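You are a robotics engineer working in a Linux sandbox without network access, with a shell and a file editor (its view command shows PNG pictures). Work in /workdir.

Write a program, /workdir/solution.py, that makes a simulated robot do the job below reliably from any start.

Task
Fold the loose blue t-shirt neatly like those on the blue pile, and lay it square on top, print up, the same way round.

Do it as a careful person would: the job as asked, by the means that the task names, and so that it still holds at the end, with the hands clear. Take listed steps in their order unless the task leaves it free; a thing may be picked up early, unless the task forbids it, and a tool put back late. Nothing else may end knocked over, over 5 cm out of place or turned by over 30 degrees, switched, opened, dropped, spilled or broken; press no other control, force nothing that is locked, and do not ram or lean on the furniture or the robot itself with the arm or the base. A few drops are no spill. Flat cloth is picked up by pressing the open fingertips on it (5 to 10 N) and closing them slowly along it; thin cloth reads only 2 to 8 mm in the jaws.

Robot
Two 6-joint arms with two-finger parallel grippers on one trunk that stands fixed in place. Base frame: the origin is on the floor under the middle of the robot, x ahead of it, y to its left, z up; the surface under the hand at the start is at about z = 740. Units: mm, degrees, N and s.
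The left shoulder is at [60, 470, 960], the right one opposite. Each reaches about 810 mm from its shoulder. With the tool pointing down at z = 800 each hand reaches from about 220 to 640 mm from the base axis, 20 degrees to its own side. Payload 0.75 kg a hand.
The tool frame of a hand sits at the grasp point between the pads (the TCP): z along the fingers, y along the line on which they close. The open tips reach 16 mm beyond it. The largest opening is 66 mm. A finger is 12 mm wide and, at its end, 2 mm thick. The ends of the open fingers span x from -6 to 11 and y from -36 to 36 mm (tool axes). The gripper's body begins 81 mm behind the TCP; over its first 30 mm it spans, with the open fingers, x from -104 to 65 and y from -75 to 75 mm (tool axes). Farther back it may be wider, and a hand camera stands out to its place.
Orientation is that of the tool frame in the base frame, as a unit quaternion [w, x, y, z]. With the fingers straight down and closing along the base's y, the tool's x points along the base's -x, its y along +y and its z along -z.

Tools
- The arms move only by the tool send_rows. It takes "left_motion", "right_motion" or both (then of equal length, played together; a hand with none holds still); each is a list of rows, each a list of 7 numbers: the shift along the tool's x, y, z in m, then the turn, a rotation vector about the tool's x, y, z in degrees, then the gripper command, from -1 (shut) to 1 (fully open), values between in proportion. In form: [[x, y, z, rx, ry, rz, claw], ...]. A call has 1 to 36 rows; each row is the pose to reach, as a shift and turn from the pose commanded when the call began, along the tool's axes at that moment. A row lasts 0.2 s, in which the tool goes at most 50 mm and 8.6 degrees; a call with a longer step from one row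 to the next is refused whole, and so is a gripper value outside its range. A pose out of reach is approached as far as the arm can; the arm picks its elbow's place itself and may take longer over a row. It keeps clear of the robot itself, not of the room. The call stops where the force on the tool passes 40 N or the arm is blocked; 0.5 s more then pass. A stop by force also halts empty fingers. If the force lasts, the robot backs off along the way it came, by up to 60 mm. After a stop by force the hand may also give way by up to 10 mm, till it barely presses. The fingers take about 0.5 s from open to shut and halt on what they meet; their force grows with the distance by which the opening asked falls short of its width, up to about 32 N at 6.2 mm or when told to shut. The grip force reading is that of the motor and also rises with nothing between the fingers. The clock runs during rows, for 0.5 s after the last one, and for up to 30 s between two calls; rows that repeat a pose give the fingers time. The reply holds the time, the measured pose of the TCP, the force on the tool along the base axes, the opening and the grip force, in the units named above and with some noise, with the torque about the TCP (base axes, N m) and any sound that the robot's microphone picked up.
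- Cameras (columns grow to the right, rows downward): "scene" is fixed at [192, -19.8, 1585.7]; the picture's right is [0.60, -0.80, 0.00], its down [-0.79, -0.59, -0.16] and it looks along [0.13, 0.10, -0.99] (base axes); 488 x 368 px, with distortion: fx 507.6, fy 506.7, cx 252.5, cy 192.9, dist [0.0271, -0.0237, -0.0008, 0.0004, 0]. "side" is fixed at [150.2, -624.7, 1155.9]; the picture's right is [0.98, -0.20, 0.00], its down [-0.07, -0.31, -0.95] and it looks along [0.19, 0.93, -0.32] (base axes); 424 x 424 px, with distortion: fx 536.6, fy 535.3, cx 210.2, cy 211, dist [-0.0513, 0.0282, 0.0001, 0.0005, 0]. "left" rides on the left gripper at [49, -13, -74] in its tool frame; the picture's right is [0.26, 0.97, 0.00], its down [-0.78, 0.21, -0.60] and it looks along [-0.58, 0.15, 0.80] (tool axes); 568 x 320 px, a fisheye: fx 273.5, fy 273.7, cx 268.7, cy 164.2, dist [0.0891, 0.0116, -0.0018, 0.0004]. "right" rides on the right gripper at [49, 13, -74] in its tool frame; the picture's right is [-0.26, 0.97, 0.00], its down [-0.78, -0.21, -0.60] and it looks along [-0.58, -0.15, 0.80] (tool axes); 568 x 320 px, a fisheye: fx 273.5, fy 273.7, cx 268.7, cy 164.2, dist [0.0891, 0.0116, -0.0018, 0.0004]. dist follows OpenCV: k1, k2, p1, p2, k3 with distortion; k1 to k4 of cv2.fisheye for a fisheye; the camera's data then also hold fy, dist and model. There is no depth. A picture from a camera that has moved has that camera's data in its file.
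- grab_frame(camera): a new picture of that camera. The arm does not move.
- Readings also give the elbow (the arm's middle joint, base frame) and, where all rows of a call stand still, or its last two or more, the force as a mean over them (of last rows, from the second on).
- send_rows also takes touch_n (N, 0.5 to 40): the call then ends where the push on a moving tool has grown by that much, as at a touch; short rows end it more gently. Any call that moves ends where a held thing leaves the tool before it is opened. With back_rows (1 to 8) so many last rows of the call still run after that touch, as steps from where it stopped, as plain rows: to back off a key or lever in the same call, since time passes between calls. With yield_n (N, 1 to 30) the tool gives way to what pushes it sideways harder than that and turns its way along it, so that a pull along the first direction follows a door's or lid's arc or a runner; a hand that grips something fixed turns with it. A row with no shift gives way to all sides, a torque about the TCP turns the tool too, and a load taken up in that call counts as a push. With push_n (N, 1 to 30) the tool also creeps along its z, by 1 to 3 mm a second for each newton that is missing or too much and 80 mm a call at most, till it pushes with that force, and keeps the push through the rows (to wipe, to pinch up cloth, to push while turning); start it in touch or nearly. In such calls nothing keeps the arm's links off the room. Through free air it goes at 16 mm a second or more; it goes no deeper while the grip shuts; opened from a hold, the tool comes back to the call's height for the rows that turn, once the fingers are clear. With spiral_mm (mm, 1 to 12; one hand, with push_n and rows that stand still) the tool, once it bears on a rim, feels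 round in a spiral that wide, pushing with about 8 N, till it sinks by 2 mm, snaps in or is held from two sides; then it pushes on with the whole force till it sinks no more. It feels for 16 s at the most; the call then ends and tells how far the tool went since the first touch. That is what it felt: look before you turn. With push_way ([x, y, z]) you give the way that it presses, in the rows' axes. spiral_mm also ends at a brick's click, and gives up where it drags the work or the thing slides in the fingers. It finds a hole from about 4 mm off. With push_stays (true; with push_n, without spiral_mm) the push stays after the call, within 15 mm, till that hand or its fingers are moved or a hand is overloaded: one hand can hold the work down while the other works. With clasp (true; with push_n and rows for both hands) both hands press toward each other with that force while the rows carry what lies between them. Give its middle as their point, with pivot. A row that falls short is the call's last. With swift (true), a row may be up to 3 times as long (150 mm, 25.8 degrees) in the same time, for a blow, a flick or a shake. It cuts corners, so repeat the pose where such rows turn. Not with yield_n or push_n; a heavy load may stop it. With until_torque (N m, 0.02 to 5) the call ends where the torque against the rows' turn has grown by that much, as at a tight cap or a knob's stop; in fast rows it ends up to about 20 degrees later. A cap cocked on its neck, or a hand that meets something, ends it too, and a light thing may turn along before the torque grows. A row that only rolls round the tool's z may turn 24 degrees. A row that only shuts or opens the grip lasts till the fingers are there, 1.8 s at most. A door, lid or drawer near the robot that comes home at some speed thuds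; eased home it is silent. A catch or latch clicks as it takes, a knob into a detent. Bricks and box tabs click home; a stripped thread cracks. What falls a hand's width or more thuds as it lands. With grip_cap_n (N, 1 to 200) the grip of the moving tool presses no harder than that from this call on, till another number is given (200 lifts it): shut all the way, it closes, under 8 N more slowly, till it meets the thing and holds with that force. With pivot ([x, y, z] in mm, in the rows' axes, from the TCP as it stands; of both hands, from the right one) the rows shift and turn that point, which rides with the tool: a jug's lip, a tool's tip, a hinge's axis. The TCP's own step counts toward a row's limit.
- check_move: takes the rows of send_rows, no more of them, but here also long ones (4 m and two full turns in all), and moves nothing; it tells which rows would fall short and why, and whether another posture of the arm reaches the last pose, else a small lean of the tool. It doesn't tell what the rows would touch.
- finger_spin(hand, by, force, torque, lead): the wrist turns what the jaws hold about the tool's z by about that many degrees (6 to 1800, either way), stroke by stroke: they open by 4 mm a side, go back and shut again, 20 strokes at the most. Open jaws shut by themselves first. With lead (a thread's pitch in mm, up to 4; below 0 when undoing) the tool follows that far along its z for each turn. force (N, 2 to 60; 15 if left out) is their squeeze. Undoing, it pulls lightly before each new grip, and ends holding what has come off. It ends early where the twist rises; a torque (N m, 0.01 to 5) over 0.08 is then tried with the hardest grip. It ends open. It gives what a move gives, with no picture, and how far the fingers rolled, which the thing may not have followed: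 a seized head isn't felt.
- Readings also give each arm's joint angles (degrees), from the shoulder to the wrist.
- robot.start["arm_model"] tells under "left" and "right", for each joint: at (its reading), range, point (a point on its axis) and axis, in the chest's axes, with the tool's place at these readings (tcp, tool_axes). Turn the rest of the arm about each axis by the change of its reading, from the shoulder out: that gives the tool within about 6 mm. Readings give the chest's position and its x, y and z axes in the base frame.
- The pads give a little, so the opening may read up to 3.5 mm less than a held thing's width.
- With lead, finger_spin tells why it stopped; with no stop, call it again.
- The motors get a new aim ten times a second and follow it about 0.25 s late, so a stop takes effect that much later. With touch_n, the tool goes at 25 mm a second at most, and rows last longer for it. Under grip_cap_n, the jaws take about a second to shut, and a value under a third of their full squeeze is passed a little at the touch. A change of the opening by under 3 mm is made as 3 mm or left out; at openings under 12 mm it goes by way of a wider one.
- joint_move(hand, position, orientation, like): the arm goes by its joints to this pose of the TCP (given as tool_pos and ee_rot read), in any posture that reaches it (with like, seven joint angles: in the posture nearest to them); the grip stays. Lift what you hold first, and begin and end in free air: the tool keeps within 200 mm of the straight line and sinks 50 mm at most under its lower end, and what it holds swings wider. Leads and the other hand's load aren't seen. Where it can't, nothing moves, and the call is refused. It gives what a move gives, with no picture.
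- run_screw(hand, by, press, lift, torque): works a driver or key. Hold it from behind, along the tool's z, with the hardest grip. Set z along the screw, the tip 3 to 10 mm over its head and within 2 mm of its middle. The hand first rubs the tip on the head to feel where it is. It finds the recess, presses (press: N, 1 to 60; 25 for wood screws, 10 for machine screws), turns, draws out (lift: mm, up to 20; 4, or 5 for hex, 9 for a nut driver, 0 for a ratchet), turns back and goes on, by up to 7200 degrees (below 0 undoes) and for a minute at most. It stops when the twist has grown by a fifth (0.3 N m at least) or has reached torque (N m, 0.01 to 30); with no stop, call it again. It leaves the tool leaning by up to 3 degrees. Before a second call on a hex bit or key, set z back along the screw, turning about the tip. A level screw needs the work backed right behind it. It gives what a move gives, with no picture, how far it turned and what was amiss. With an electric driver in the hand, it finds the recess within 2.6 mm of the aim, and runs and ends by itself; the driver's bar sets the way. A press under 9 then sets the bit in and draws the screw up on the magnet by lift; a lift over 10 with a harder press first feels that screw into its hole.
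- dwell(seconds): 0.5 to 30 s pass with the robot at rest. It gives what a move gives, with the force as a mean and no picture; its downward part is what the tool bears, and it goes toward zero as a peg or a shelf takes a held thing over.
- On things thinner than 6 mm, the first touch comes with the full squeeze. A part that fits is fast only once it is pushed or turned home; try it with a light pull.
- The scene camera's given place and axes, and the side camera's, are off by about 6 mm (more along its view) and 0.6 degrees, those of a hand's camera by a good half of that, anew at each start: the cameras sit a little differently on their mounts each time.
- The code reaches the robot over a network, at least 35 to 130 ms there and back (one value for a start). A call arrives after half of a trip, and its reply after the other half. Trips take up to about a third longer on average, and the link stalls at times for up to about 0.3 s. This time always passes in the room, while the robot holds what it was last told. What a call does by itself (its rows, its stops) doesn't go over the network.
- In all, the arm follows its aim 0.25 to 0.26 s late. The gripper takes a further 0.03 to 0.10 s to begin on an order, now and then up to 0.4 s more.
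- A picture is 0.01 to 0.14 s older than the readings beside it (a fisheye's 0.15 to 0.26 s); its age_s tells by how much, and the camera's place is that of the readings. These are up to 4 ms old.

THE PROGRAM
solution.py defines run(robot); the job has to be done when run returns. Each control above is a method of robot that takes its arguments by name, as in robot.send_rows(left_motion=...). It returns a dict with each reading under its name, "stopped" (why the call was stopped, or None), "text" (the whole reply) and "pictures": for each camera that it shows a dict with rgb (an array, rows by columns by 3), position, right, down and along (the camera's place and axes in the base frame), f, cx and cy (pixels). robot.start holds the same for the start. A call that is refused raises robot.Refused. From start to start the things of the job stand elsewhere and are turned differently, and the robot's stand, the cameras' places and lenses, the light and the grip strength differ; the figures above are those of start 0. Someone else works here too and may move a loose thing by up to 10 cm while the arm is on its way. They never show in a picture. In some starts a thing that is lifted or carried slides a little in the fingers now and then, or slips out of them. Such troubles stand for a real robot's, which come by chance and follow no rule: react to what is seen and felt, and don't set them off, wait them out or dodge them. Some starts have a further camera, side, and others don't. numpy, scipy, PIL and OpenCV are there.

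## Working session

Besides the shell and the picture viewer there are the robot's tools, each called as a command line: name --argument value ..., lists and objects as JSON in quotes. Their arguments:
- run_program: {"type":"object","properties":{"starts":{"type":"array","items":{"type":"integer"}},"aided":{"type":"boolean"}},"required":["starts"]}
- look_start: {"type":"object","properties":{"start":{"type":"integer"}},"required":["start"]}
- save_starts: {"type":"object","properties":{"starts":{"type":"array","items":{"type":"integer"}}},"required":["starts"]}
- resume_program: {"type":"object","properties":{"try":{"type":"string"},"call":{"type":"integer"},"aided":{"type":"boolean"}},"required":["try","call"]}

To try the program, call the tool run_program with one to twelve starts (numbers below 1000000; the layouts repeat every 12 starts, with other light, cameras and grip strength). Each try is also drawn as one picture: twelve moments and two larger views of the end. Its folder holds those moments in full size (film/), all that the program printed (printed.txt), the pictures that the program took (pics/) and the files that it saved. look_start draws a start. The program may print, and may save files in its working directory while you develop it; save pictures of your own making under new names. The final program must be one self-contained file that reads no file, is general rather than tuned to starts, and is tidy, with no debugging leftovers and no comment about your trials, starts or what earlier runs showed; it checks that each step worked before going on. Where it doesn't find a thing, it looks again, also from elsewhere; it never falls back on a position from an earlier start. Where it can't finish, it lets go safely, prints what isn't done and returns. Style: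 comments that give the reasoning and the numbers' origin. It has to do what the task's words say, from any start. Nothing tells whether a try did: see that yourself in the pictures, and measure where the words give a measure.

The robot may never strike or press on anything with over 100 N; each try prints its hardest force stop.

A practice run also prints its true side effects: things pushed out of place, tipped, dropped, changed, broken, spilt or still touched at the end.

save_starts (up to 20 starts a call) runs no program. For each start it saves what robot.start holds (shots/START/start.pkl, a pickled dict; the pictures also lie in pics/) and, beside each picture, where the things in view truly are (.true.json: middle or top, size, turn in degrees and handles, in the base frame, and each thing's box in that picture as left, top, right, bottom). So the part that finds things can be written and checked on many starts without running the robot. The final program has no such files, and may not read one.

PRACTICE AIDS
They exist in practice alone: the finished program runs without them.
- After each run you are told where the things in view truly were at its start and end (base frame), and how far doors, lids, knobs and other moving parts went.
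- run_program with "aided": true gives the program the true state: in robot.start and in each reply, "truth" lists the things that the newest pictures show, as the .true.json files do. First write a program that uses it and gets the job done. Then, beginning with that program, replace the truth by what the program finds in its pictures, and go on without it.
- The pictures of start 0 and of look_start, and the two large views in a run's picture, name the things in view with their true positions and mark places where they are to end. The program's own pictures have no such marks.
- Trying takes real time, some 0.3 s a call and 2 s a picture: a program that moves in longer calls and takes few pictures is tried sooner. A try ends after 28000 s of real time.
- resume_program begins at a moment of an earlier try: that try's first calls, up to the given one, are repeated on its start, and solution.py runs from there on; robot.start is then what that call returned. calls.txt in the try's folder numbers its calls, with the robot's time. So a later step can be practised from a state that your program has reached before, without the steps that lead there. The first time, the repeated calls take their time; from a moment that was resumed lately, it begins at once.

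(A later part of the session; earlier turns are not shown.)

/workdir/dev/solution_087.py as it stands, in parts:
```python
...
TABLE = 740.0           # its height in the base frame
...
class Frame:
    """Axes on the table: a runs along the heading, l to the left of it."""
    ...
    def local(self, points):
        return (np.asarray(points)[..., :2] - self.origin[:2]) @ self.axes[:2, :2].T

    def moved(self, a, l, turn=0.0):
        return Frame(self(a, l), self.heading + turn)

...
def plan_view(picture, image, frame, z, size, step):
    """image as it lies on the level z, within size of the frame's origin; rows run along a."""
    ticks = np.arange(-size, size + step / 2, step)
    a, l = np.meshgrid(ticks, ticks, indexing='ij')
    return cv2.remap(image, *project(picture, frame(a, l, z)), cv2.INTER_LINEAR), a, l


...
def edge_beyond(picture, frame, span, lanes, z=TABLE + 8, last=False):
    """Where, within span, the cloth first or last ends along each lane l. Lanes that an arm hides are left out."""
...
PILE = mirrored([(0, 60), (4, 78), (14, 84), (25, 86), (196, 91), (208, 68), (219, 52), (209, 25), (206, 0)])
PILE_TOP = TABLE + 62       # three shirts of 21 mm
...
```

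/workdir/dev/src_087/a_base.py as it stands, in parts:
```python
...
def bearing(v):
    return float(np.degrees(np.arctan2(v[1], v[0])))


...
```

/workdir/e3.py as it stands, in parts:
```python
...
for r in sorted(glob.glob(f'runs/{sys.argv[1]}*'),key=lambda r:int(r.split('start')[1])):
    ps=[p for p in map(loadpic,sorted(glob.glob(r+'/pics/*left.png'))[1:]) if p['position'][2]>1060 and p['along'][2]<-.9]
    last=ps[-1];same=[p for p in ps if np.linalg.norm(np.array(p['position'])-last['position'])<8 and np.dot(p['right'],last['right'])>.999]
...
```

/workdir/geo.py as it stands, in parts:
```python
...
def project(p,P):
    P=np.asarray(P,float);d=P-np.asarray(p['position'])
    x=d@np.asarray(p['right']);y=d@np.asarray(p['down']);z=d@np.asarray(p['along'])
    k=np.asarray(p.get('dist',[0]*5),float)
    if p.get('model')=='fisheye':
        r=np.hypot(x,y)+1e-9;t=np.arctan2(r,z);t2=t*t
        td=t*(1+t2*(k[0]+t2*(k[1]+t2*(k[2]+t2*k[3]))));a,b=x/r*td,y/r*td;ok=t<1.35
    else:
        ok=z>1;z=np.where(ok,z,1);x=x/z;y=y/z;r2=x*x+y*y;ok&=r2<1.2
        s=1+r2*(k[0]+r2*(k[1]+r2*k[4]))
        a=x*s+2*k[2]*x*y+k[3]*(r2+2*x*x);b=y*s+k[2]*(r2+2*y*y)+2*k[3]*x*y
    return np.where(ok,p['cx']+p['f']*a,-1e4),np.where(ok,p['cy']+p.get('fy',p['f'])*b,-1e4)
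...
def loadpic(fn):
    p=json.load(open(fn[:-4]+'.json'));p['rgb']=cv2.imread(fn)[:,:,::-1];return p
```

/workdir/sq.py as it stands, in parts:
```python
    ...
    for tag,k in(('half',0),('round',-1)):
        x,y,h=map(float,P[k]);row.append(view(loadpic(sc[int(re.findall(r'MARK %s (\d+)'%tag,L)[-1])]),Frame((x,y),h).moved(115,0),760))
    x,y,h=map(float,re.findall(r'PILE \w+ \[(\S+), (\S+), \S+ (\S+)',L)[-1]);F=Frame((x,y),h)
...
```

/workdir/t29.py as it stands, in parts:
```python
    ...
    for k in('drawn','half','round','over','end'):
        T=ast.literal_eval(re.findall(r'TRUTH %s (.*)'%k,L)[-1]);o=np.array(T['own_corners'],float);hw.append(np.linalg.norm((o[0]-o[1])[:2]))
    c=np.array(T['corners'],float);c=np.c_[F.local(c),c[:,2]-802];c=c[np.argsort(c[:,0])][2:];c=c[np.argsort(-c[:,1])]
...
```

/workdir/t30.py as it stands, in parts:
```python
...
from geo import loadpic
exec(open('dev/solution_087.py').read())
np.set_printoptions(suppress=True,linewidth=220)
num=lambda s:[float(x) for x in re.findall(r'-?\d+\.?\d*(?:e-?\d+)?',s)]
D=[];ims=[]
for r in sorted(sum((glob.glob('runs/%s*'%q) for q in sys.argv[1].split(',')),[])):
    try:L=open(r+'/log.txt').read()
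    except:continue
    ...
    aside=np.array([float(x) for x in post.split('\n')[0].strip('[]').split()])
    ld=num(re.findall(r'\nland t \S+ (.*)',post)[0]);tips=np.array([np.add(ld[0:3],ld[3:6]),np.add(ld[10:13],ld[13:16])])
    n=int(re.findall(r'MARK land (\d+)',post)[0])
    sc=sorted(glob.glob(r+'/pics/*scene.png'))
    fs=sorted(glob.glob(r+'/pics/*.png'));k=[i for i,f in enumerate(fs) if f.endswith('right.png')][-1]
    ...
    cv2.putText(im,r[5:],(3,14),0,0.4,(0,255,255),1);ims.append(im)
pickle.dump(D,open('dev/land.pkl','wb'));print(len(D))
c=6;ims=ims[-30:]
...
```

View /workdir/m.png

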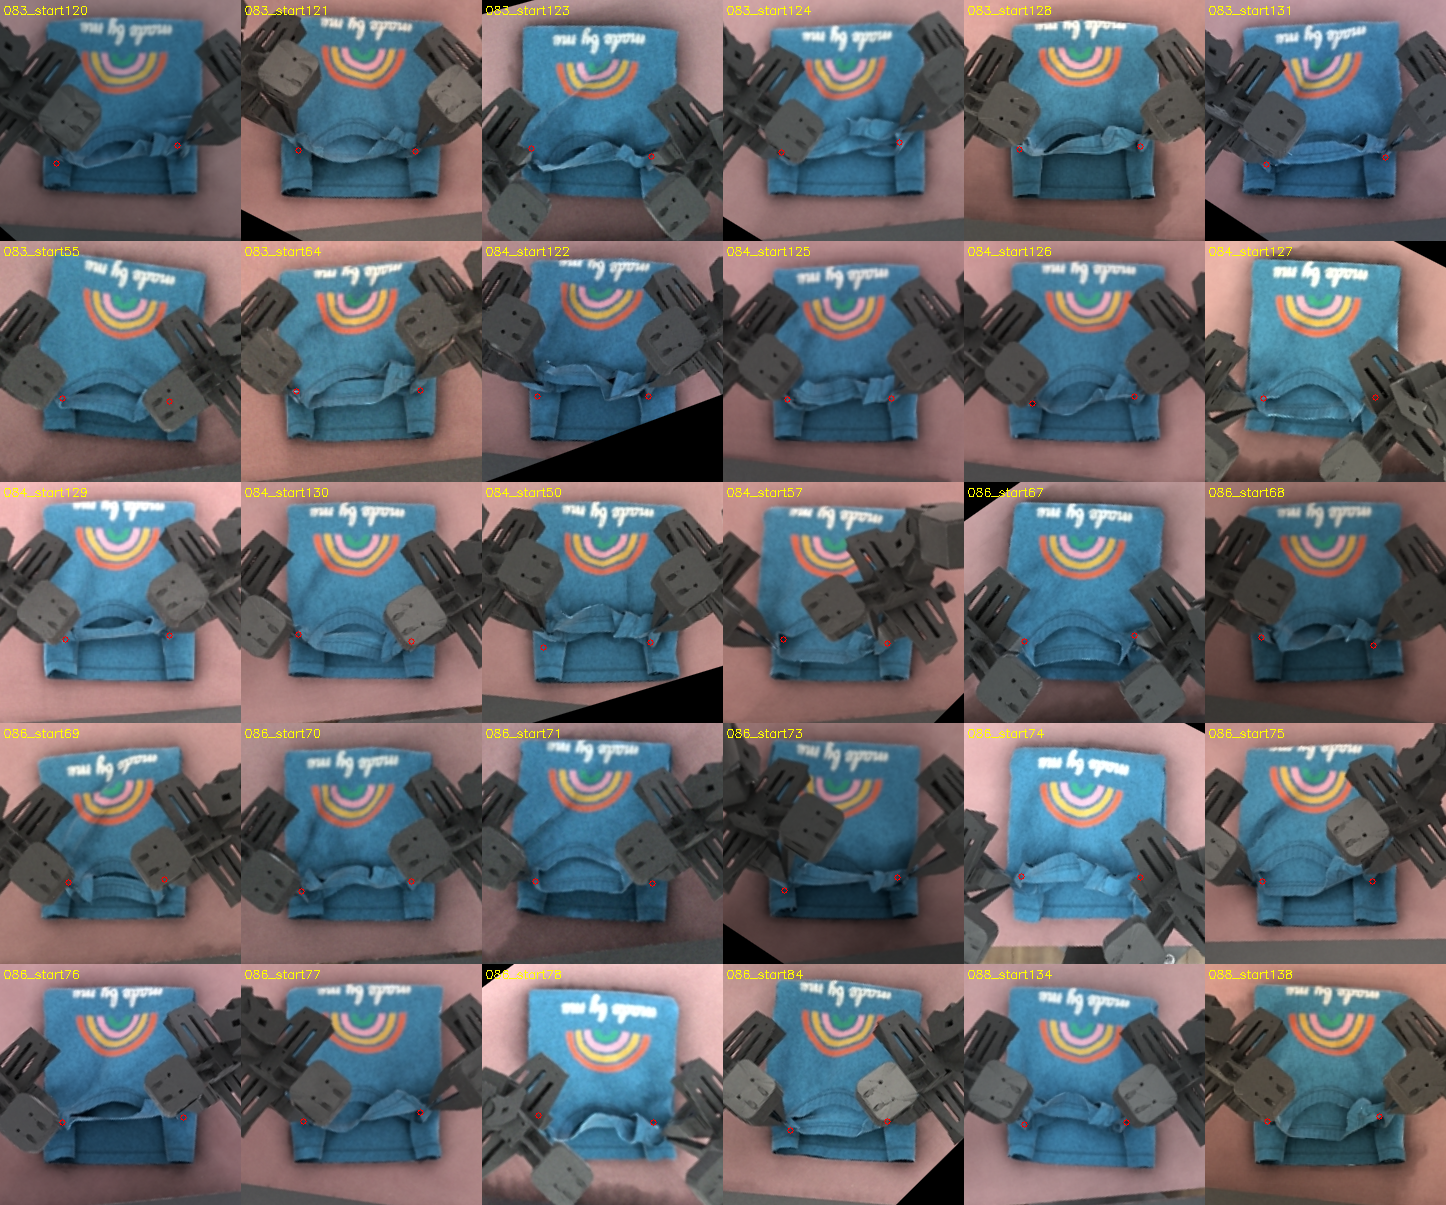

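```bash
cd /workdir && cat > t31.py <<'EOF'
import glob,numpy as np,re,sys,ast,cv2,pickle
from geo import loadpic
exec(open('dev/solution_087.py').read())
np.set_printoptions(suppress=True,linewidth=220)
D=pickle.load(open('dev/land.pkl','rb'));R=[]
for d in D:
    F=Frame(d['F'][:2],d['F'][2]);p=loadpic(d['f']);p['position']=np.array(p['position'])+d['err']
    tips=F.local(d['tips']);T=d['T'][0]
    c=F.local(np.array(T['corners'],float));c=c[np.argsort(c[:,0])];n=F.local(np.array(T['neck'],float));own=F.local(np.array(T['own_corners'],float))[:2]
    hemc=c[:2,1].mean();hemo=own[:,1].mean()
    H=d['T'][-1];nh=F.local(np.array(H['neck'],float));oh=F.local(np.array(H['own_corners'],float))[:2]
    # hem's sides by the scene camera
    l,e=edge_beyond(p,F.moved(0,0,180),(-60,60),np.arange(-50,51),TABLE+3)
    hem=-np.median(e) if len(e)>5 else 0
    ed=[]
    for side in(1,-1):
        _,e=edge_beyond(p,F.moved(0,0,90*side),(50,150),-side*(hem+np.arange(5,35)),TABLE+6)
        ed.append(side*np.median(e) if len(e)>5 else np.nan)
    a=d['aside'];seen=np.abs(a)<22;cor=np.where(seen,a,0.6*np.sum(a,where=seen)).clip(-12,12).mean()
    s0=F.local(np.array(d['T0']['corners'],float));s0=s0[np.argsort(s0[:,0])];n0=F.local(np.array(d['T0']['neck'],float));o0=F.local(np.array(d['T0']['own_corners'],float))[:2,1].mean()
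    row=[n[1]-hemo,nh[1]-oh[:,1].mean(),cor,tips[:,1].mean(),n[1],hemo,hemc,np.mean(ed),ed[0]-ed[1],hem,n0[1],o0,s0[:2,1].mean(),s0[2:,1].mean()]
    R.append(row);print(d['r'].ljust(13),np.round(row),np.round(ed))
R=np.array(R);np.save('dev/t31.npy',R)
print('off1 offH cor tips neck hemo hemc hemS wS hem n0 o0 h0 s0');print(np.nanmean(R,0).round(1));print(np.nanstd(R,0).round(1))
def reg(name,y,*X):
    A=np.c_[np.ones(len(y)),*X];ok=np.isfinite(A).all(1);c=np.linalg.lstsq(A[ok],y[ok],rcond=None)[0];print(name,ok.sum(),c.round(2),'sd',y[ok].std().round(1),'->',(y[ok]-A[ok]@c).std().round(1))
o1,oH,cor,tp,n,ho,hc,hs,w,hem,n0,o0,h0,s0=R.T
reg('offH~off1,cor',oH,o1,cor);reg('off1~cor',o1,cor);reg('off1~tips-hemo',o1,tp-ho);reg('off1~tips-hemS',o1,tp-hs);reg('off1~tips,hemS',o1,tp,hs);reg('off1~tips,hemS,cor',o1,tp,hs,cor)
reg('offH~tips,hemS,cor',oH,tp,hs,cor);reg('hemo~hemS',ho-o0,hs);reg('neck~tips',n-n0,tp)
EOF
python t31.py
```

```text
078_start120  [ 36.  37.  -1.   5.  22. -14.  -4.  -7. 191.  24.   6. -11.  -0.  -2.] [  88. -102.]
078_start123  [ 35.  38.   2.  10.  24. -11.  -8.  nan  nan  22.  -1. -13.  -7. -13.] [nan nan]
078_start124  [ 18.   7.   6.   3.  11.  -8.  -8.  -2. 186.  28.  -2.  -6.  -7. -10.] [ 90. -96.]
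078_start130  [ 10.   2.   0.   5.   7.  -3.  -0.   3. 187.  22.  -0.  -9.  -7.  -5.] [ 96. -90.]
078_start55   [ 23.  16.   4.  11.  18.  -5.  -9.  -2. 187.  24.  -2.  -4.  -8.  -7.] [ 92. -96.]
078_start64   [ 15.  16.   2.   3.   6.  -9.  -4.   2. 192.  22.  -2. -12.  -6. -11.] [ 98. -94.]
083_start120  [  7.   3.  -2.   3.   9.   2.   2.   0. 194.  28.   1.  -0.  -0.  -0.] [ 98. -96.]
083_start121  [ 14.  19.  -5.   5.   2. -13.  -3.   2. 195.  24.  -7. -18.  -7.  -3.] [100. -96.]
083_start123  [ 13.  14.  -3.  13.  15.   2.   5.  nan  nan  22.  -3.  -7.  -5. -10.] [nan nan]
083_start124  [ 29.  10.   7.   3.  14. -15. -11.  -4. 196.  26.   0. -10.  -5.  -9.] [  94. -102.]
083_start128  [  5.  11.  -6.   5.  11.   6.   5.   2. 175.  22.   2.   6.   3.   1.] [ 90. -86.]
083_start131  [  4.   1.  -2.  -1.   4.   0.   5.   8. 192.  24.  -0.  -9.  -5.  -5.] [104. -88.]
083_start55   [ 27.  17.   2.   5.  17. -10.  -4.   0. 192.  24. -11. -16.  -8.  -6.] [ 96. -96.]
083_start64   [ 14.  11.   4.   4.  -0. -14.  -5.   1. 183.  22.  -2. -14.  -7.  -4.] [ 92. -90.]
084_start122  [ 4. 16. -7. 11.  8.  4. -6. nan nan 21. -3.  3. -7. -7.] [90. nan]
084_start125  [  6.   3.   1.   5.   9.   2.  -1.  -3. 177.  20.  -1.   8.   4.   2.] [ 86. -92.]
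084_start126  [  3.   0.   3.   1.   5.   2.   4.   0. 186.  22.  -4.   5.   4.   2.] [ 93. -92.]
084_start127  [ -0.   7. -12.   7.   9.   9.  12.  nan  nan  26.  -2.  -3.  -2.  -8.] [100.  nan]
084_start129  [ 20.  10.   4.   3.  12.  -9.  -0.   2. 188.  22.  -6. -10.  -2.  -7.] [ 96. -92.]
084_start130  [ 10.   5.   0.   8.   2.  -8.  -5.  -0. 182.  26.  -2. -11.  -5.  -5.] [ 90. -91.]
084_start50   [ 11.  18.  -8.   6.   5.  -6.  -7.  -6. 180.  20.  -1.  -1.  -2.  -6.] [ 84. -96.]
084_start57   [ 20.  14.   4.   9.  18.  -3.   0.   4. 172.  22.  -0.  -4.  -2.  -1.] [ 90. -82.]
086_start67   [ 5. 10. -6.  6.  8.  3. -3. nan nan 20. -6.  2. -4. -6.] [nan nan]
086_start68   [  3.  12. -10.   9.   5.   2.  -6.  -4. 186.  22.  -5.   5.  -1.  -3.] [ 90. -96.]
086_start69   [ -6.  -5.  -8.   4.   2.   8.  11.   9. 179.  26.   3.   2.   4.  -0.] [ 98. -80.]
086_start70   [14. 13. -1.  5.  8. -6.  1. nan nan 24.  3. -6.  1. -2.] [ nan -92.]
086_start71   [  9.  20.  -6.  10.  19.  11.  11.  13. 187.  24.   1.  -0.  -3.  -4.] [106. -80.]
086_start73   [ 18.  16.  -1.   3.  18.  -0.  -2.   0. 185.  26.   1.  -4.  -5.  -4.] [ 92. -92.]
086_start74   [ 23.  27. -10.   4.  14.  -9. -12.  nan  nan  22.   5.  -4.  -7. -12.] [90. nan]
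086_start75   [ 11.  14.   0.   9.  19.   7. -12.  -2. 174.  18.  -2.   8. -11.  -8.] [ 85. -88.]
086_start76   [ 15.   3.   6.  -4.   4. -11.  -3.   2. 188.  20.  -1. -14.  -5.  -6.] [ 96. -92.]
086_start77   [ 14.  10.   4.  -2.   9.  -5.  -7.  -6. 182.  22.   4.   1.  -2.   4.] [ 84. -98.]
086_start78   [ 9. -1.  2.  7. 11.  3.  2. nan nan 24. -5.  2.  1. -4.] [ nan -94.]
086_start84   [ 12.   7.   1.   5.  14.   2.   2.   0. 179.  26.   5.  -1.  -1.   4.] [ 90. -90.]
088_start134  [  9.  19. -12.  11.   9.  -0.  -2.   3. 183.  18.  -7.  -4.  -6.  -6.] [ 94. -88.]
088_start138  [  7.   6.   0.   2.   7.  -1.   0.  -5. 186.  20.   2.   3.   4.   4.] [ 88. -98.]
off1 offH cor tips neck hemo hemc hemS wS hem n0 o0 h0 s0
[ 13.1  11.8  -1.3   5.4  10.4  -2.6  -1.7   0.4 185.1  22.9  -1.2  -4.2  -3.3  -4.5]
[9.2 9.2 5.3 3.7 6.1 7.  5.9 4.4 6.3 2.5 3.7 6.9 3.9 4.4]
offH~off1,cor 36 [-3.15  1.03 -1.18] sd 9.2 -> 3.9
off1~cor 36 [14.19  0.88] sd 9.2 -> 8.0
off1~tips-hemo 36 [4.53 1.06] sd 9.2 -> 5.6
off1~tips-hemS 28 [10.63  0.58] sd 8.7 -> 8.2
off1~tips,hemS 28 [12.42  0.22 -0.81] sd 8.7 -> 8.0
off1~tips,hemS,cor 28 [10.08  0.78 -0.51  1.05] sd 8.7 -> 6.5
offH~tips,hemS,cor 28 [ 6.27  0.98 -0.57 -0.13] sd 8.2 -> 7.0
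hemo~hemS 28 [0.82 0.85] sd 4.4 -> 2.1
neck~tips 36 [6.64 0.93] sd 6.6 -> 5.6
```

```bash
cd /workdir && cat >> t31.py <<'EOF'
print('--- cleaner target')
k=-(n0-s0)+(o0-h0);t1=o1+k;tH=oH+k
print(np.round([t1.mean(),t1.std(),tH.mean(),tH.std()],1))
reg('t1~cor',t1,cor);reg('t1~tips-hemS',t1,tp-hs);reg('t1~tips,hemS,cor',t1,tp,hs,cor);reg('tH~tips,hemS,cor',tH,tp,hs,cor);reg('tH~t1,cor',tH,t1,cor)
W=[];TE=[];SW=[]
for d,kk in zip(D,k):
    if not d['E']:W.append(np.nan);TE.append(np.nan);SW.append(np.nan);continue
    T=d['E'];c=np.array(T['corners'],float)[:,:2];nn=np.array(T['neck'],float)[:2];h=np.array(T['own_corners'],float)[:2,:2]
    c=c[np.argsort(np.linalg.norm(c-nn,axis=1))];G=Frame(c[2:].mean(0),bearing(c[:2].mean(0)-c[2:].mean(0)))
    W.append(np.ptp(G.local(c)[:,1]));TE.append(-(G.local(nn)[1]-G.local(h.mean(0))[1])+kk);SW.append(np.mean(d['strip'][4:9]))
W,TE,SW=map(np.array,(W,TE,SW))
for x in sorted(zip(TE.round(),W.round(),SW,[d['r'] for d in D])):print(*x)
ok=np.isfinite(W)
reg('W~SW,|TE|',W[ok],SW[ok]-183,abs(TE[ok]));reg('W~SW,TE,TE2',W[ok],SW[ok]-183,TE[ok],TE[ok]**2/10)
S=np.array([d['strip'][4:9] for d in D]);print(S[ok].mean(0),S[ok].std(0),[np.corrcoef(S[ok,i],W[ok])[0,1].round(2) for i in range(5)])
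EOF
python t31.py | sed -n '/cleaner/,$p'
```

```text
--- cleaner target
[8.9 8.  7.7 9.7]
t1~cor 36 [9.65 0.59] sd 8.0 -> 7.4
t1~tips-hemS 28 [5.22 1.  ] sd 8.1 -> 6.0
t1~tips,hemS,cor 28 [ 3.88  1.33 -0.83  0.7 ] sd 8.1 -> 5.1
tH~tips,hemS,cor 28 [ 0.08  1.53 -0.89 -0.49] sd 9.9 -> 6.7
tH~t1,cor 36 [-4.08  1.14 -1.24] sd 9.7 -> 3.7
-30.0 195.0 173.2 086_start69
-29.0 214.0 181.6 086_start76
-22.0 189.0 188.8 083_start131
-20.0 196.0 180.0 086_start70
-19.0 185.0 178.2 084_start127
-16.0 188.0 188.2 083_start123
-16.0 191.0 176.4 086_start84
-15.0 209.0 183.8 083_start64
-13.0 183.0 185.8 078_start130
-13.0 190.0 175.0 084_start50
-11.0 213.0 190.0 083_start120
-10.0 192.0 174.2 084_start130
-10.0 206.0 185.2 078_start124
-8.0 192.0 174.2 084_start129
-8.0 203.0 187.0 083_start124
-7.0 209.0 188.2 083_start121
-6.0 192.0 178.6 086_start78
-4.0 199.0 184.2 088_start138
-4.0 203.0 180.4 086_start77
-2.0 188.0 176.8 084_start126
-2.0 205.0 185.8 086_start74
-1.0 196.0 182.8 083_start55
-1.0 198.0 185.2 078_start64
-0.0 181.0 175.6 084_start125
0.0 187.0 180.4 086_start73
2.0 182.0 174.0 084_start122
3.0 184.0 172.4 084_start57
4.0 193.0 178.8 083_start128
4.0 206.0 181.0 086_start71
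5.0 195.0 186.8 078_start120
8.0 186.0 184.2 078_start55
11.0 189.0 175.2 086_start67
12.0 198.0 175.0 088_start134
12.0 217.0 185.8 078_start123
13.0 223.0 180.0 086_start68
14.0 185.0 173.8 086_start75
W~SW,|TE| 36 [195.87   0.93   0.24] sd 10.6 -> 9.2
W~SW,TE,TE2 36 [197.04   1.1    0.37   0.22] sd 10.6 -> 8.8
[180.         183.30555556 181.58333333 179.16666667 179.63888889] [5.90668172 5.24838305 6.00173586 5.09084145 5.25014697] [np.float64(0.48), np.float64(0.44), np.float64(0.4), np.float64(0.43), np.float64(0.39)]
```

```bash
cd /workdir && cat > t32.py <<'EOF'
import glob,numpy as np,re,sys,ast,cv2,pickle
from geo import loadpic
exec(open('dev/solution_087.py').read())
np.set_printoptions(suppress=True,linewidth=220)
num=lambda s:[float(x) for x in re.findall(r'-?\d+\.?\d*(?:e-?\d+)?',s)]
D=pickle.load(open('dev/land.pkl','rb'));R=np.load('dev/t31.npy')
o1,oH,cor,tp,n,ho,hc,hs,w,hem,n0,o0,h0,s0=R.T
k=-(n0-s0)+(o0-h0);t1=o1+k;tH=oH+k
X=[];ims=[]
for d,t in zip(D,t1):
    F=Frame(d['F'][:2],d['F'][2]);L=open('runs/'+d['r']+'/log.txt').read();post=L.split('\n  aside ',1)[1]
    ld=num(re.findall(r'\nland t \S+ (.*)',post)[0]);goal=F.local(np.array([ld[0:3],ld[10:13]]));got=goal[:,1]-6+[6,-6];tips=F.local(d['tips'])
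    e=[]
    for f,side,tip in zip((d['fl'],d['fr']),(1,-1),tips):
        p=loadpic(f)
        for rng in ((-35,20),(-40,-5),(-10,30)):
            _,ed=edge_beyond(p,F.moved(0,0,90*side),(45,150),-side*(tip[0]+np.arange(*rng)),TABLE+5);e.append(side*np.median(ed) if len(ed)>5 else np.nan)
        if len(ims)<48:
            im=np.ascontiguousarray(plan_view(p,np.ascontiguousarray(p['rgb'][:,:,::-1]),F.moved(tip[0],side*70),TABLE+5,88,1)[0][::-1,::-1])
            cv2.circle(im,(int(88+side*70-tip[1]),88),3,(0,0,255),1)
            if np.isfinite(e[-3]):im[::3,int(np.clip(88+side*70-e[-3],0,176))]=(0,255,255)
            cv2.putText(im,d['r'][:4]+d['r'][9:]+' %d'%t,(3,14),0,0.4,(0,255,255),1);ims.append(im)
    X.append([*got,*tips[:,1],*e]);print(d['r'].ljust(13),round(t),np.round(X[-1]))
X=np.array(X);print(np.nanmean(X,0).round(1));print(np.nanstd(X,0).round(1));np.save('dev/t32.npy',X)
def reg(name,y,*X):
    A=np.c_[np.ones(len(y)),*X];ok=np.isfinite(A).all(1);A=A[ok];y=y[ok];c=np.linalg.lstsq(A,y,rcond=None)[0];h=np.diag(A@np.linalg.pinv(A))
    print(name,ok.sum(),c.round(2),'sd',y.std().round(1),'->',(y-A@c).std().round(1),'loo',np.sqrt((((y-A@c)/(1-h))**2).mean()).round(1))
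got=X[:,:2].mean(1)
for j in range(3):
    hh=(X[:,4+j]+X[:,7+j])/2
    reg('tips got hemH',t1,tp,got,hh);reg('tips-hemH',t1,tp-hh);reg('tips got hemH hemS',t1,tp,got,hh,hs);reg('l r',t1,X[:,2]-X[:,4+j],X[:,3]-X[:,7+j])
reg('tips got hemS',t1,tp,got,hs);reg('tips-hemS',t1,tp-hs);reg('tips',t1,tp)
c=8
cv2.imwrite('m.png',np.vstack([np.hstack(ims[i:i+c]) for i in range(0,len(ims),c)]))
EOF
python t32.py
```

```text
078_start120  16 [  80.  -80.   77.  -67.   94.   94.   94.   nan -102.   nan]
078_start123  17 [ 94. -85.  90. -70.  88.  86.  92.  nan  nan  nan]
078_start124  11 [ 79. -87.  78. -72.  84.  80.  86.  nan  nan  nan]
078_start130  2 [ 82. -85.  80. -71.  96.  96.  98. -98. -98.  nan]
078_start55   21 [ 88. -77.  85. -62.  86.  86.  86.  nan  nan  nan]
078_start64   1 [ 79. -86.  77. -71.  92.  90.  94. -98. -98.  nan]
083_start120  6 [ 82. -85.  79. -72. 100. 100.  nan -98. -98.  nan]
083_start121  6 [ 79. -83.  79. -68. 104. 104.  nan -94. -94.  nan]
083_start123  3 [ 89. -77.  88. -61.  98.  98. 100. -90. -90.  nan]
083_start124  15 [ 78. -85.  77. -70.  86.  84.  89.  nan  nan  nan]
083_start128  7 [ 84. -85.  81. -71. 106. 106.  nan -90. -90. -90.]
083_start131  -5 [ 75. -89.  73. -75. 100.  94.  nan -94. -94. -96.]
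083_start55   24 [ 75. -77.  72. -62.  88.  88.  88.  nan  nan  nan]
083_start64   5 [ 83. -87.  81. -74.  88.  84.  92. -98. -98.  nan]
084_start122  10 [ 81. -74.  80. -59.  97.  98.  96.  nan  nan  nan]
084_start125  13 [ 73. -74.  70. -60.  88.  88.  nan -90. -90.  nan]
084_start126  9 [ 67. -77.  65. -63.  86.  86.  nan -94. -94.  nan]
084_start127  -8 [ 80. -77.  77. -63. 102. 102.  nan -78. -76. -78.]
084_start129  12 [ 71. -75.  68. -62.  84.  84.  86. -94. -94.  nan]
084_start130  2 [ 79. -76.  79. -63.  88.  88.  88.  nan -96.  nan]
084_start50   7 [ 75. -76.  73. -61.  98.  98.  nan  nan  nan  nan]
084_start57   18 [ 76. -69.  74. -56.  76.  72.  80. -86. -86.  nan]
086_start67   11 [ 78. -79.  74. -63.  90.  90.  90. -78. -78. -79.]
086_start68   11 [ 81. -74.  80. -61. 100. 100.  nan  nan  nan  nan]
086_start69   -11 [ 65. -72.  64. -56.  92.  92.  nan -74. -72. -74.]
086_start70   1 [ 76. -79.  74. -63.  92.  92.  92.  nan -94.  nan]
086_start71   7 [ 86. -79.  83. -63. 100. 100. 100. -86. -86.  nan]
086_start73   14 [ 74. -83.  74. -68.  90.  90.  90. -86. -86. -88.]
086_start74   9 [ 82. -82.  79. -70. 102. 102.  98.  nan  nan  nan]
086_start75   24 [ 80. -75.  78. -60.  66.  56.  72.  nan  nan  nan]
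086_start76   1 [  73.  -84.   72.  -80.   84.   84.   86. -104. -104.   nan]
086_start77   17 [ 74. -86.  71. -74.  86.  86.  88. -98. -98.  nan]
086_start78   11 [ 82. -79.  79. -65.  84.  82.  86. -90. -90.  nan]
086_start84   12 [ 69. -68.  66. -55.  86.  84.  nan -86. -86.  nan]
088_start134  12 [ 76. -68.  74. -53. 105. 102.  nan  nan  nan  nan]
088_start138  8 [ 75. -80.  72. -68.  89.  88.  90. -94. -94.  nan]
[ 78.3 -79.3  76.2 -65.4  91.6  90.3  90.1 -90.9 -91.5 -84.6]
[5.9 5.5 5.7 6.2 8.4 9.6 6.3 7.5 7.6 7.8]
tips got hemH 22 [ 5.12  0.47  0.31 -0.87] sd 7.4 -> 6.0 loo 8.4
tips-hemH 22 [2.98 0.87] sd 7.4 -> 6.0 loo 6.7
tips got hemH hemS 18 [ 7.47  0.77  0.74 -0.4  -1.02] sd 7.3 -> 4.3 loo 6.3
l r 22 [2.62 0.43 0.45] sd 7.4 -> 6.0 loo 7.0
tips got hemH 25 [10.25 -0.58  1.31 -0.62] sd 7.4 -> 6.3 loo 8.5
tips-hemH 25 [2.91 0.7 ] sd 7.4 -> 6.4 loo 7.1
tips got hemH hemS 20 [11.28 -0.2   1.37 -0.15 -0.9 ] sd 7.3 -> 5.0 loo 7.4
l r 25 [-0.05  0.29  0.43] sd 7.4 -> 6.4 loo 7.3
tips got hemH 2 [ 0.48  1.22 -2.26  0.39] sd 1.7 -> 0.0 loo 8.4
tips-hemH 2 [10.16  2.5 ] sd 1.7 -> 0.0 loo 28.5
tips got hemH hemS 1 [ 0.49  1.29 -2.2   0.49  0.  ] sd 0.0 -> 0.0 loo 24.0
l r 2 [-0.05  0.27  0.94] sd 1.7 -> 0.0 loo 35.0
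tips got hemS 28 [10.59  0.1   1.02 -0.97] sd 8.1 -> 5.9 loo 6.8
tips-hemS 28 [5.22 1.  ] sd 8.1 -> 6.0 loo 6.5
tips 36 [6.07 0.52] sd 8.0 -> 7.7 loo 8.2
```

View /workdir/m.png

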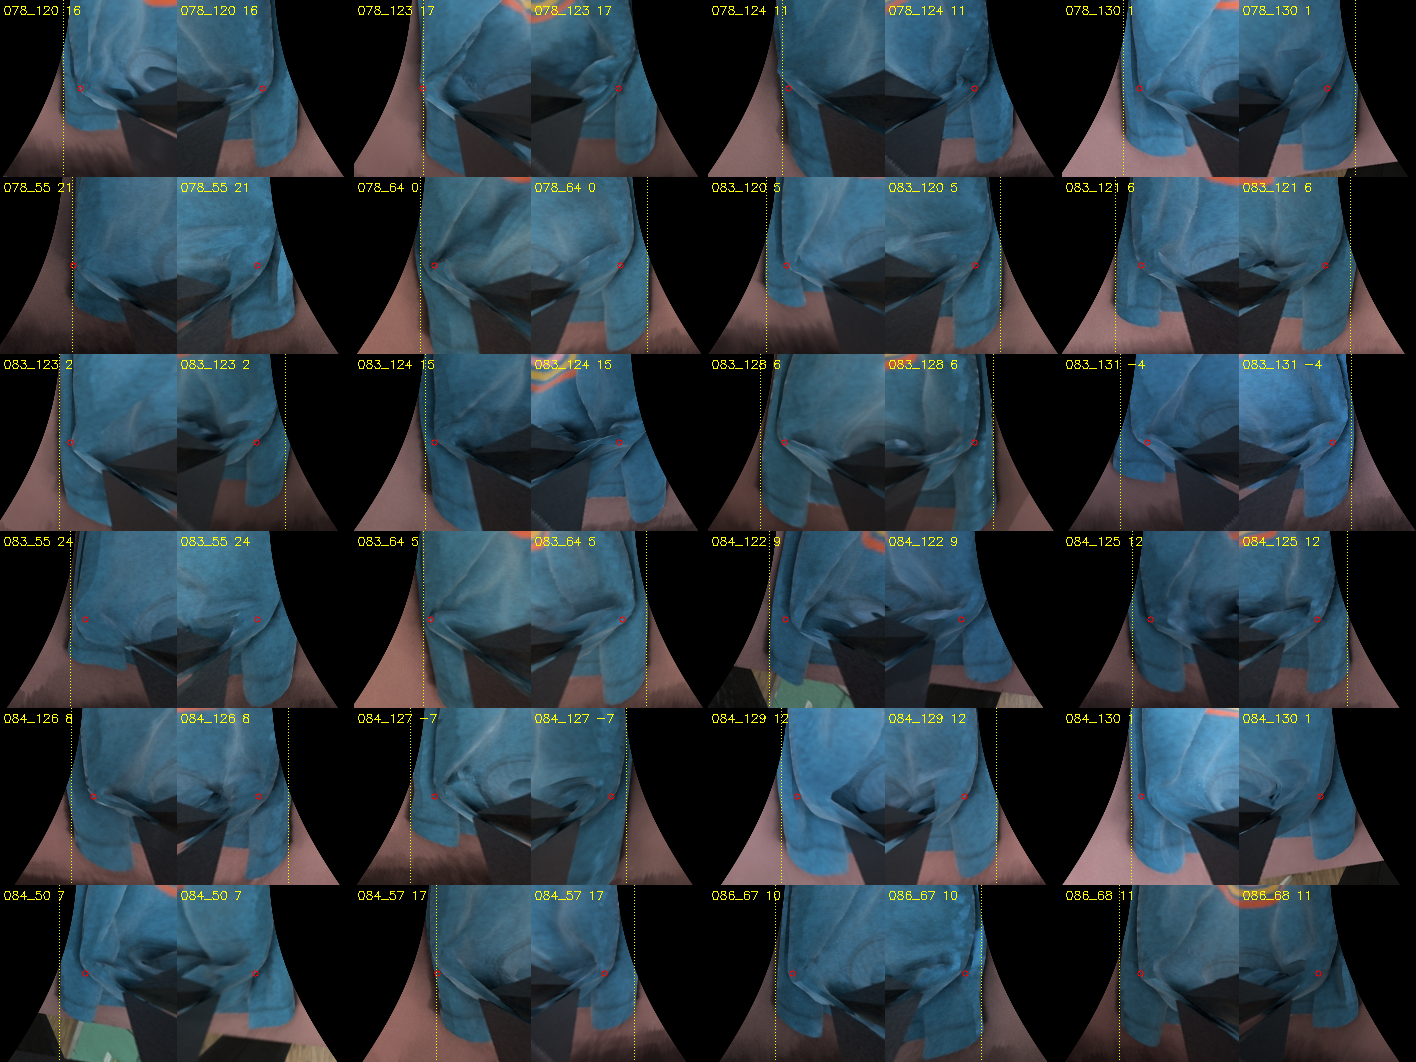

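```bash
cd /workdir && cat > t33.py <<'EOF'
import glob,numpy as np,re,sys,ast,cv2,pickle
from geo import loadpic
exec(open('dev/solution_087.py').read())
np.set_printoptions(suppress=True,linewidth=220)
D=pickle.load(open('dev/land.pkl','rb'));R=np.load('dev/t31.npy');X=np.load('dev/t32.npy')
o1,oH,cor,tp,n,ho,hc,hs,w,hem,n0,o0,h0,s0=R.T
k=-(n0-s0)+(o0-h0);t1=o1+k;tH=oH+k
M=[]
for d,x in zip(D,X):
    F=Frame(d['F'][:2],d['F'][2]);p=loadpic(d['f']);p['position']=np.array(p['position'])+d['err'];half=(d['strip'][4]*.6+d['strip'][5]*.4)/2
    row=[]
    for side in(1,-1):
        a,e=edge_beyond(p,F.moved(0,0,90*side),(50,150),-side*np.arange(32,70),TABLE+8)
        row.append(side*(np.median(e)-d['strip'][4]/2) if len(e)>5 else np.nan)
    row+=[x[4]-half,x[7]+half];M.append(row)
M=np.array(M)
for d,m,t,tt,h in zip(D,M,t1,tp,ho-o0):print(d['r'].ljust(13),round(t),round(tt),round(h),m.round())
print(np.nanmean(M,0).round(1),np.nanstd(M,0).round(1))
def reg(name,y,*X):
    A=np.c_[np.ones(len(y)),*X];ok=np.isfinite(A).all(1);A=A[ok];y=y[ok];c=np.linalg.lstsq(A,y,rcond=None)[0];h=np.diag(A@np.linalg.pinv(A))
    print(name,ok.sum(),c.round(2),'sd',y.std().round(1),'->',(y-A@c).std().round(1),'loo',np.sqrt((((y-A@c)/(1-h))**2).mean()).round(1))
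def nm(A,prior=0):
    return np.nansum(A,1)/(np.isfinite(A).sum(1)+prior+1e-9)
B=M.clip(-15,15)
for name,y in(('t1',t1),('o1',o1),('mix',(t1+o1)/2),('final',(tH+oH)/2+1.2*cor)):
    print('==',name)
    reg('old',y,cor);reg('all4',y,tp-nm(B));reg('all4 sep',y,tp,nm(B));reg('S H',y,tp,nm(B[:,:2]),nm(B[:,2:]));reg('S Hl',y,tp,nm(B[:,:2]),B[:,2]);reg('tips-S, cor',y,tp-nm(B[:,:2]),cor)
EOF
python t33.py
```

```text
078_start120  16 5 -3 [ -4. -10.   1.  nan]
078_start123  17 10 3 [nan nan -5. nan]
078_start124  11 3 -1 [-2. -2. -9. nan]
078_start130  2 5 7 [ 6. -0.  4. -6.]
078_start55   21 11 -1 [-0. -4. -7. nan]
078_start64   1 3 3 [ 8. -4.  0. -7.]
083_start120  6 3 2 [ 1. -0.  3. -1.]
083_start121  6 5 6 [ 6. -2. 11.  0.]
083_start123  3 13 10 [nan nan  4.  4.]
083_start124  15 3 -5 [ 2. -9. -7. nan]
083_start128  7 5 0 [ 2.  2. 18. -3.]
083_start131  -5 -1 9 [8. 8. 4. 1.]
083_start55   24 5 5 [ 4. -4. -5. nan]
083_start64   5 4 0 [ 2. -0. -3. -6.]
084_start122  10 11 1 [ 4. -5.  9. nan]
084_start125  13 5 -5 [-2. -2. -1. -2.]
084_start126  9 1 -3 [ 6. -4. -2. -5.]
084_start127  -8 7 13 [10. nan 12. 12.]
084_start129  12 3 1 [ 8. -4. -3. -6.]
084_start130  2 8 3 [ 3. -5.  1. nan]
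084_start50   7 6 -5 [-0. -6. 11. nan]
084_start57   18 9 1 [  4.   2. -10.   0.]
086_start67   11 6 1 [nan nan  3.  9.]
086_start68   11 9 -3 [ 0. -5.  9. nan]
086_start69   -11 4 6 [12.  6.  5. 14.]
086_start70   1 5 0 [nan -2.  1. nan]
086_start71   7 10 11 [16.  9.  8.  5.]
086_start73   14 3 4 [ 3. -3. -0.  3.]
086_start74   9 4 -5 [-5. nan  6. nan]
086_start75   24 9 0 [  0.  -3. -20.  nan]
086_start76   1 -4 3 [ nan  -3.  -7. -13.]
086_start77   17 -2 -7 [-4. -6. -4. -8.]
086_start78   11 7 0 [nan -6. -4. -2.]
086_start84   12 5 3 [ 0. -1. -4.  4.]
088_start134  12 11 4 [ 8. -0. 16. nan]
088_start138  8 2 -3 [-3. -6. -3. -2.]
[ 3.1 -2.3  0.9 -0.4] [4.8 4.2 7.7 6.5]
== t1
old 36 [9.65 0.59] sd 8.0 -> 7.4 loo 7.8
all4 36 [3.06 1.14] sd 8.0 -> 5.7 loo 6.0
all4 sep 36 [ 4.    0.97 -1.24] sd 8.0 -> 5.6 loo 6.2
S H 36 [ 4.19  0.94 -0.75 -0.53] sd 8.0 -> 5.5 loo 6.2
S Hl 36 [ 5.08  0.82 -0.77 -0.46] sd 8.0 -> 5.6 loo 6.3
tips-S, cor 36 [5.07 0.87 0.55] sd 8.0 -> 5.8 loo 6.2
== o1
old 36 [14.19  0.88] sd 9.2 -> 8.0 loo 8.4
all4 36 [7.64 1.06] sd 9.2 -> 7.6 loo 8.1
all4 sep 36 [10.32  0.58 -1.33] sd 9.2 -> 7.2 loo 7.8
S H 36 [10.61  0.53 -0.68 -0.57] sd 9.2 -> 7.5 loo 8.5
S Hl 36 [11.58  0.38 -0.71 -0.47] sd 9.2 -> 7.6 loo 8.5
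tips-S, cor 36 [10.81  0.64  0.86] sd 9.2 -> 7.2 loo 7.9
== mix
old 36 [11.92  0.74] sd 7.7 -> 6.7 loo 7.1
all4 36 [5.35 1.1 ] sd 7.7 -> 5.5 loo 5.8
all4 sep 36 [ 7.16  0.77 -1.29] sd 7.7 -> 5.2 loo 5.7
S H 36 [ 7.4   0.74 -0.71 -0.55] sd 7.7 -> 5.4 loo 6.1
S Hl 36 [ 8.33  0.6  -0.74 -0.47] sd 7.7 -> 5.5 loo 6.2
tips-S, cor 36 [7.94 0.76 0.7 ] sd 7.7 -> 5.4 loo 5.8
== final
old 36 [9.2  0.78] sd 9.3 -> 8.3 loo 8.8
all4 36 [1.22 1.36] sd 9.3 -> 6.4 loo 6.8
all4 sep 36 [ 2.52  1.13 -1.5 ] sd 9.3 -> 6.3 loo 7.0
S H 36 [ 2.75  1.09 -0.69 -0.69] sd 9.3 -> 6.6 loo 7.6
S Hl 36 [ 3.96  0.91 -0.75 -0.54] sd 9.3 -> 7.0 loo 8.0
tips-S, cor 36 [4.43 0.91 0.74] sd 9.3 -> 6.8 loo 7.4
```

```bash
cd /workdir && cat >> t33.py <<'EOF'
print('--- width')
W=[];SW=[];dif=[];WH=[]
for d in D:
    T=d['E'];c=np.array(T['corners'],float)[:,:2];nn=np.array(T['neck'],float)[:2]
    c=c[np.argsort(np.linalg.norm(c-nn,axis=1))];G=Frame(c[2:].mean(0),bearing(c[:2].mean(0)-c[2:].mean(0)))
    W.append(np.ptp(G.local(c)[:,1]));SW.append(d['strip'][4:9])
    a=d['aside'];seen=np.abs(a)<22;q=np.where(seen,a,0.6*np.sum(a,where=seen)).clip(-12,12);dif.append(q[0]-q[1])
W,SW,dif=map(np.array,(W,SW,dif));sp=X[:,2]-X[:,3];sw=SW.mean(1)-180
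print(dif.mean(),dif.std(),sp.mean(),sp.std())
reg('W sw',W,sw);reg('W sw dif',W,sw,dif);reg('W sw spread',W,sw,sp-141);reg('W sw spread-dif',W,sw,sp-141-dif);reg('W hem sh',W,SW[:,0]-180,SW[:,4]-180)
reg('W sw tH',W,sw,(tH+oH)/2-10,((tH+oH)/2-10)**2/10)
B=M.clip(-20,20);reg('clip20',(tH+oH)/2+1.2*cor,tp-nm(B))
EOF
python t33.py | sed -n '/--- width/,$p'; sed -n '/^def upper_half/,/^def take_corners/p;/^def fold_in_half/,$p' src/d_fold.py; cat ed.py
```

```text
--- width
-0.577777777777778 5.218509318394751 141.5908227554414 9.345430845298013
W sw 36 [195.41   0.92] sd 10.6 -> 9.4 loo 9.9
W sw dif 36 [195.4    0.92  -0.02] sd 10.6 -> 9.4 loo 10.2
W sw spread 36 [195.52   0.52   0.3 ] sd 10.6 -> 9.2 loo 9.9
W sw spread-dif 36 [195.42   0.64   0.17] sd 10.6 -> 9.3 loo 10.0
W hem sh 36 [196.13   0.78   0.11] sd 10.6 -> 9.2 loo 10.0
W sw tH 36 [194.3    0.89   0.14   0.16] sd 10.6 -> 9.2 loo 10.7
clip20 36 [1.42 1.32] sd 9.3 -> 6.4 loo 6.9
def upper_half(arms, frame):
    """The frame of the fold, and how far each held corner has still to go toward the hem."""
    picture = arms.picture('scene')
    truth('land')  #DEV
    # The round fold stands out most 15 mm up. The rainbow before it has colours like the table's.
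    l, ends = edge_beyond(picture, frame, (150, 320), np.arange(-75, 76), TABLE + 15, last=True)
    l, ends = l[ends > ends.max(initial=0) - 25], ends[ends > ends.max(initial=0) - 25]
    ends = line_through(l, ends, (40, -40), np.full(2, np.median(ends) if len(l) else 240))
    fold = frame.moved(ends.mean(), 0, 180)
    # The hem gets hidden, so the rainbow tells the upper half's length.
    mark = rainbow(picture, fold, TABLE + 28, [0]).origin[0]
    log('  fold', ends.round(1), len(l), 'hem', round(mark))  #DEV
    # At 63 mm from the fold, the shoulders just cover the hem. The fold rolls half as far as the corners go.
    return fold, np.clip(2 * (63 - mark + ends - ends.mean()), 0, 70)


def misalignment(arms, frame, rim, corners):
    """How far each held corner lies to the left of its place over the lower half's edge, by that hand's camera."""
    aside = []
    for s in corners:
        side, tip = SIDE[s.hand], frame.local(arms.tip(s.hand))
        _, edge = edge_beyond(arms.picture(s.hand), frame.moved(0, 0, 90 * side), (45, 150),
                              -side * (tip[0] + np.arange(-35, 20)), TABLE + 5)
        # The corner belongs as far inside that edge as it was taken, and 9 mm more, which the jaws have gathered.
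        inside = side_at(rim, side, 385) - side * s.got[1] + 9
        aside.append(tip[1] - LEAD - side * (np.median(edge) - inside) if len(edge) > 5 else np.nan)
    log('  aside', np.round(aside))  #DEV
    # Where the upper half hides one edge, the other tells the part of the error that both hands share.
    seen = np.abs(aside) < 22
    return np.where(seen, aside, 0.6 * np.sum(aside, where=seen)).clip(-12, 12)


def take_corners(arms, frame):
def fold_in_half(arms, frame):
    """Lays the collar end over the hem, by both shoulder corners, which brings the print up."""
    frame, rim, corners = take_corners(arms, frame)
    unmoved(arms, STRIP, frame, 32, TABLE + 8)
    arms.play({corner.hand: carry_corner(frame, corner) for corner in corners})

    # The strip slides as its end is lifted, so the corners land short and then go on by sight.
    aside = misalignment(arms, frame, rim, corners)
    for tries in range(3):
        show(arms, 'land')  #DEV
        fold, ahead = upper_half(arms, frame)
        if tries == 2 or (tries and ahead.max() < 14):
            break
        arms.play({h: [pose(h, *arms.nudge(h, np.array([give - u * by, -u * off, up]) @ frame.axes))
                       for u, give, up in HOP] for h, by, off in zip(HANDS, ahead, aside)})
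        aside = np.zeros(2)
    let_go(arms, HANDS, 34, away={h: 22 * unit(frame.heading + 135 * SIDE[h]) for h in HANDS})
    # Up and outward first, so that the hands pass neither over the shirt nor by each other as they turn back.
    arms.play({h: [pose(h, frame(120, SIDE[h] * 170, CLOTH + 170), posture(frame.heading - 110 * SIDE[h], 36), 34)]
               for h in HANDS})
    arms.park()
    return fold
def sub(f,a,b):
    s=open('/workdir/src/'+f).read();assert s.count(a)==1,(f,a,s.count(a));open('/workdir/src/'+f,'w').write(s.replace(a,b))
def between(f,a,b,new):
    s=open('/workdir/src/'+f).read();i=s.index(a);j=s.index(b,i) if b else len(s);open('/workdir/src/'+f,'w').write(s[:i]+new+s[j:])
```

```bash
cd /workdir && cat > e5.py <<'EOF'
# top views of the packet through the steps: after the half fold, after turning (scene), and each look from above the pile
import glob,cv2,numpy as np,sys,re,ast
from geo import loadpic
exec(open('dev/solution_087.py').read())
num=lambda s:[float(x) for x in re.findall(r'-?\d+\.?\d*(?:e-?\d+)?',s)]
rows=[]
for r in sys.argv[1:]:
    r='runs/'+r;L=open(r+'/log.txt').read();sc=sorted(glob.glob(r+'/pics/*scene.png'))[1:];ims=[]
    pk=[num(x) for x in re.findall(r'\npacket (.*)',L)]
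    for tag,q in(('half',pk[0]),('round',pk[-1])):
        p=loadpic(sc[int(re.findall(r'MARK %s (\d+)'%tag,L)[-1])-1]);ims.append(plan_view(p,np.ascontiguousarray(p['rgb'][:,:,::-1]),Frame(q[:2],q[2]).moved(115,0),TABLE+14,150,1)[0][::-1,::-1])
    s=num(re.findall(r'\nseen (.*)',L)[-1]);G=Frame(s[:2],s[2])
    ps=[p for p in map(loadpic,sorted(glob.glob(r+'/pics/*left.png'))[1:]) if p['position'][2]>1060 and p['along'][2]<-.9]
    n=len(re.findall(r'\n(?:over )?lies ',L))
    for p in (ps[-n],ps[-1]):
        im=np.ascontiguousarray(plan_view(p,np.ascontiguousarray(p['rgb'][:,:,::-1]),G.moved(140,0),PILE_TOP+10,150,1)[0][::-1,::-1])
        cv2.polylines(im,[np.array([(150-l,150-(a-140)) for a,l in PILE]).round().astype('i4')],True,(0,255,255),1);ims.append(im)
    im=np.ascontiguousarray(np.hstack(ims));cv2.putText(im,r[5:],(3,14),0,0.45,(0,255,255),1);rows.append(im)
cv2.imwrite('m.png',np.vstack(rows))
EOF
python e5.py 086_start68 086_start76 083_start120 083_start64 086_start69
```

```text
(no output)
```

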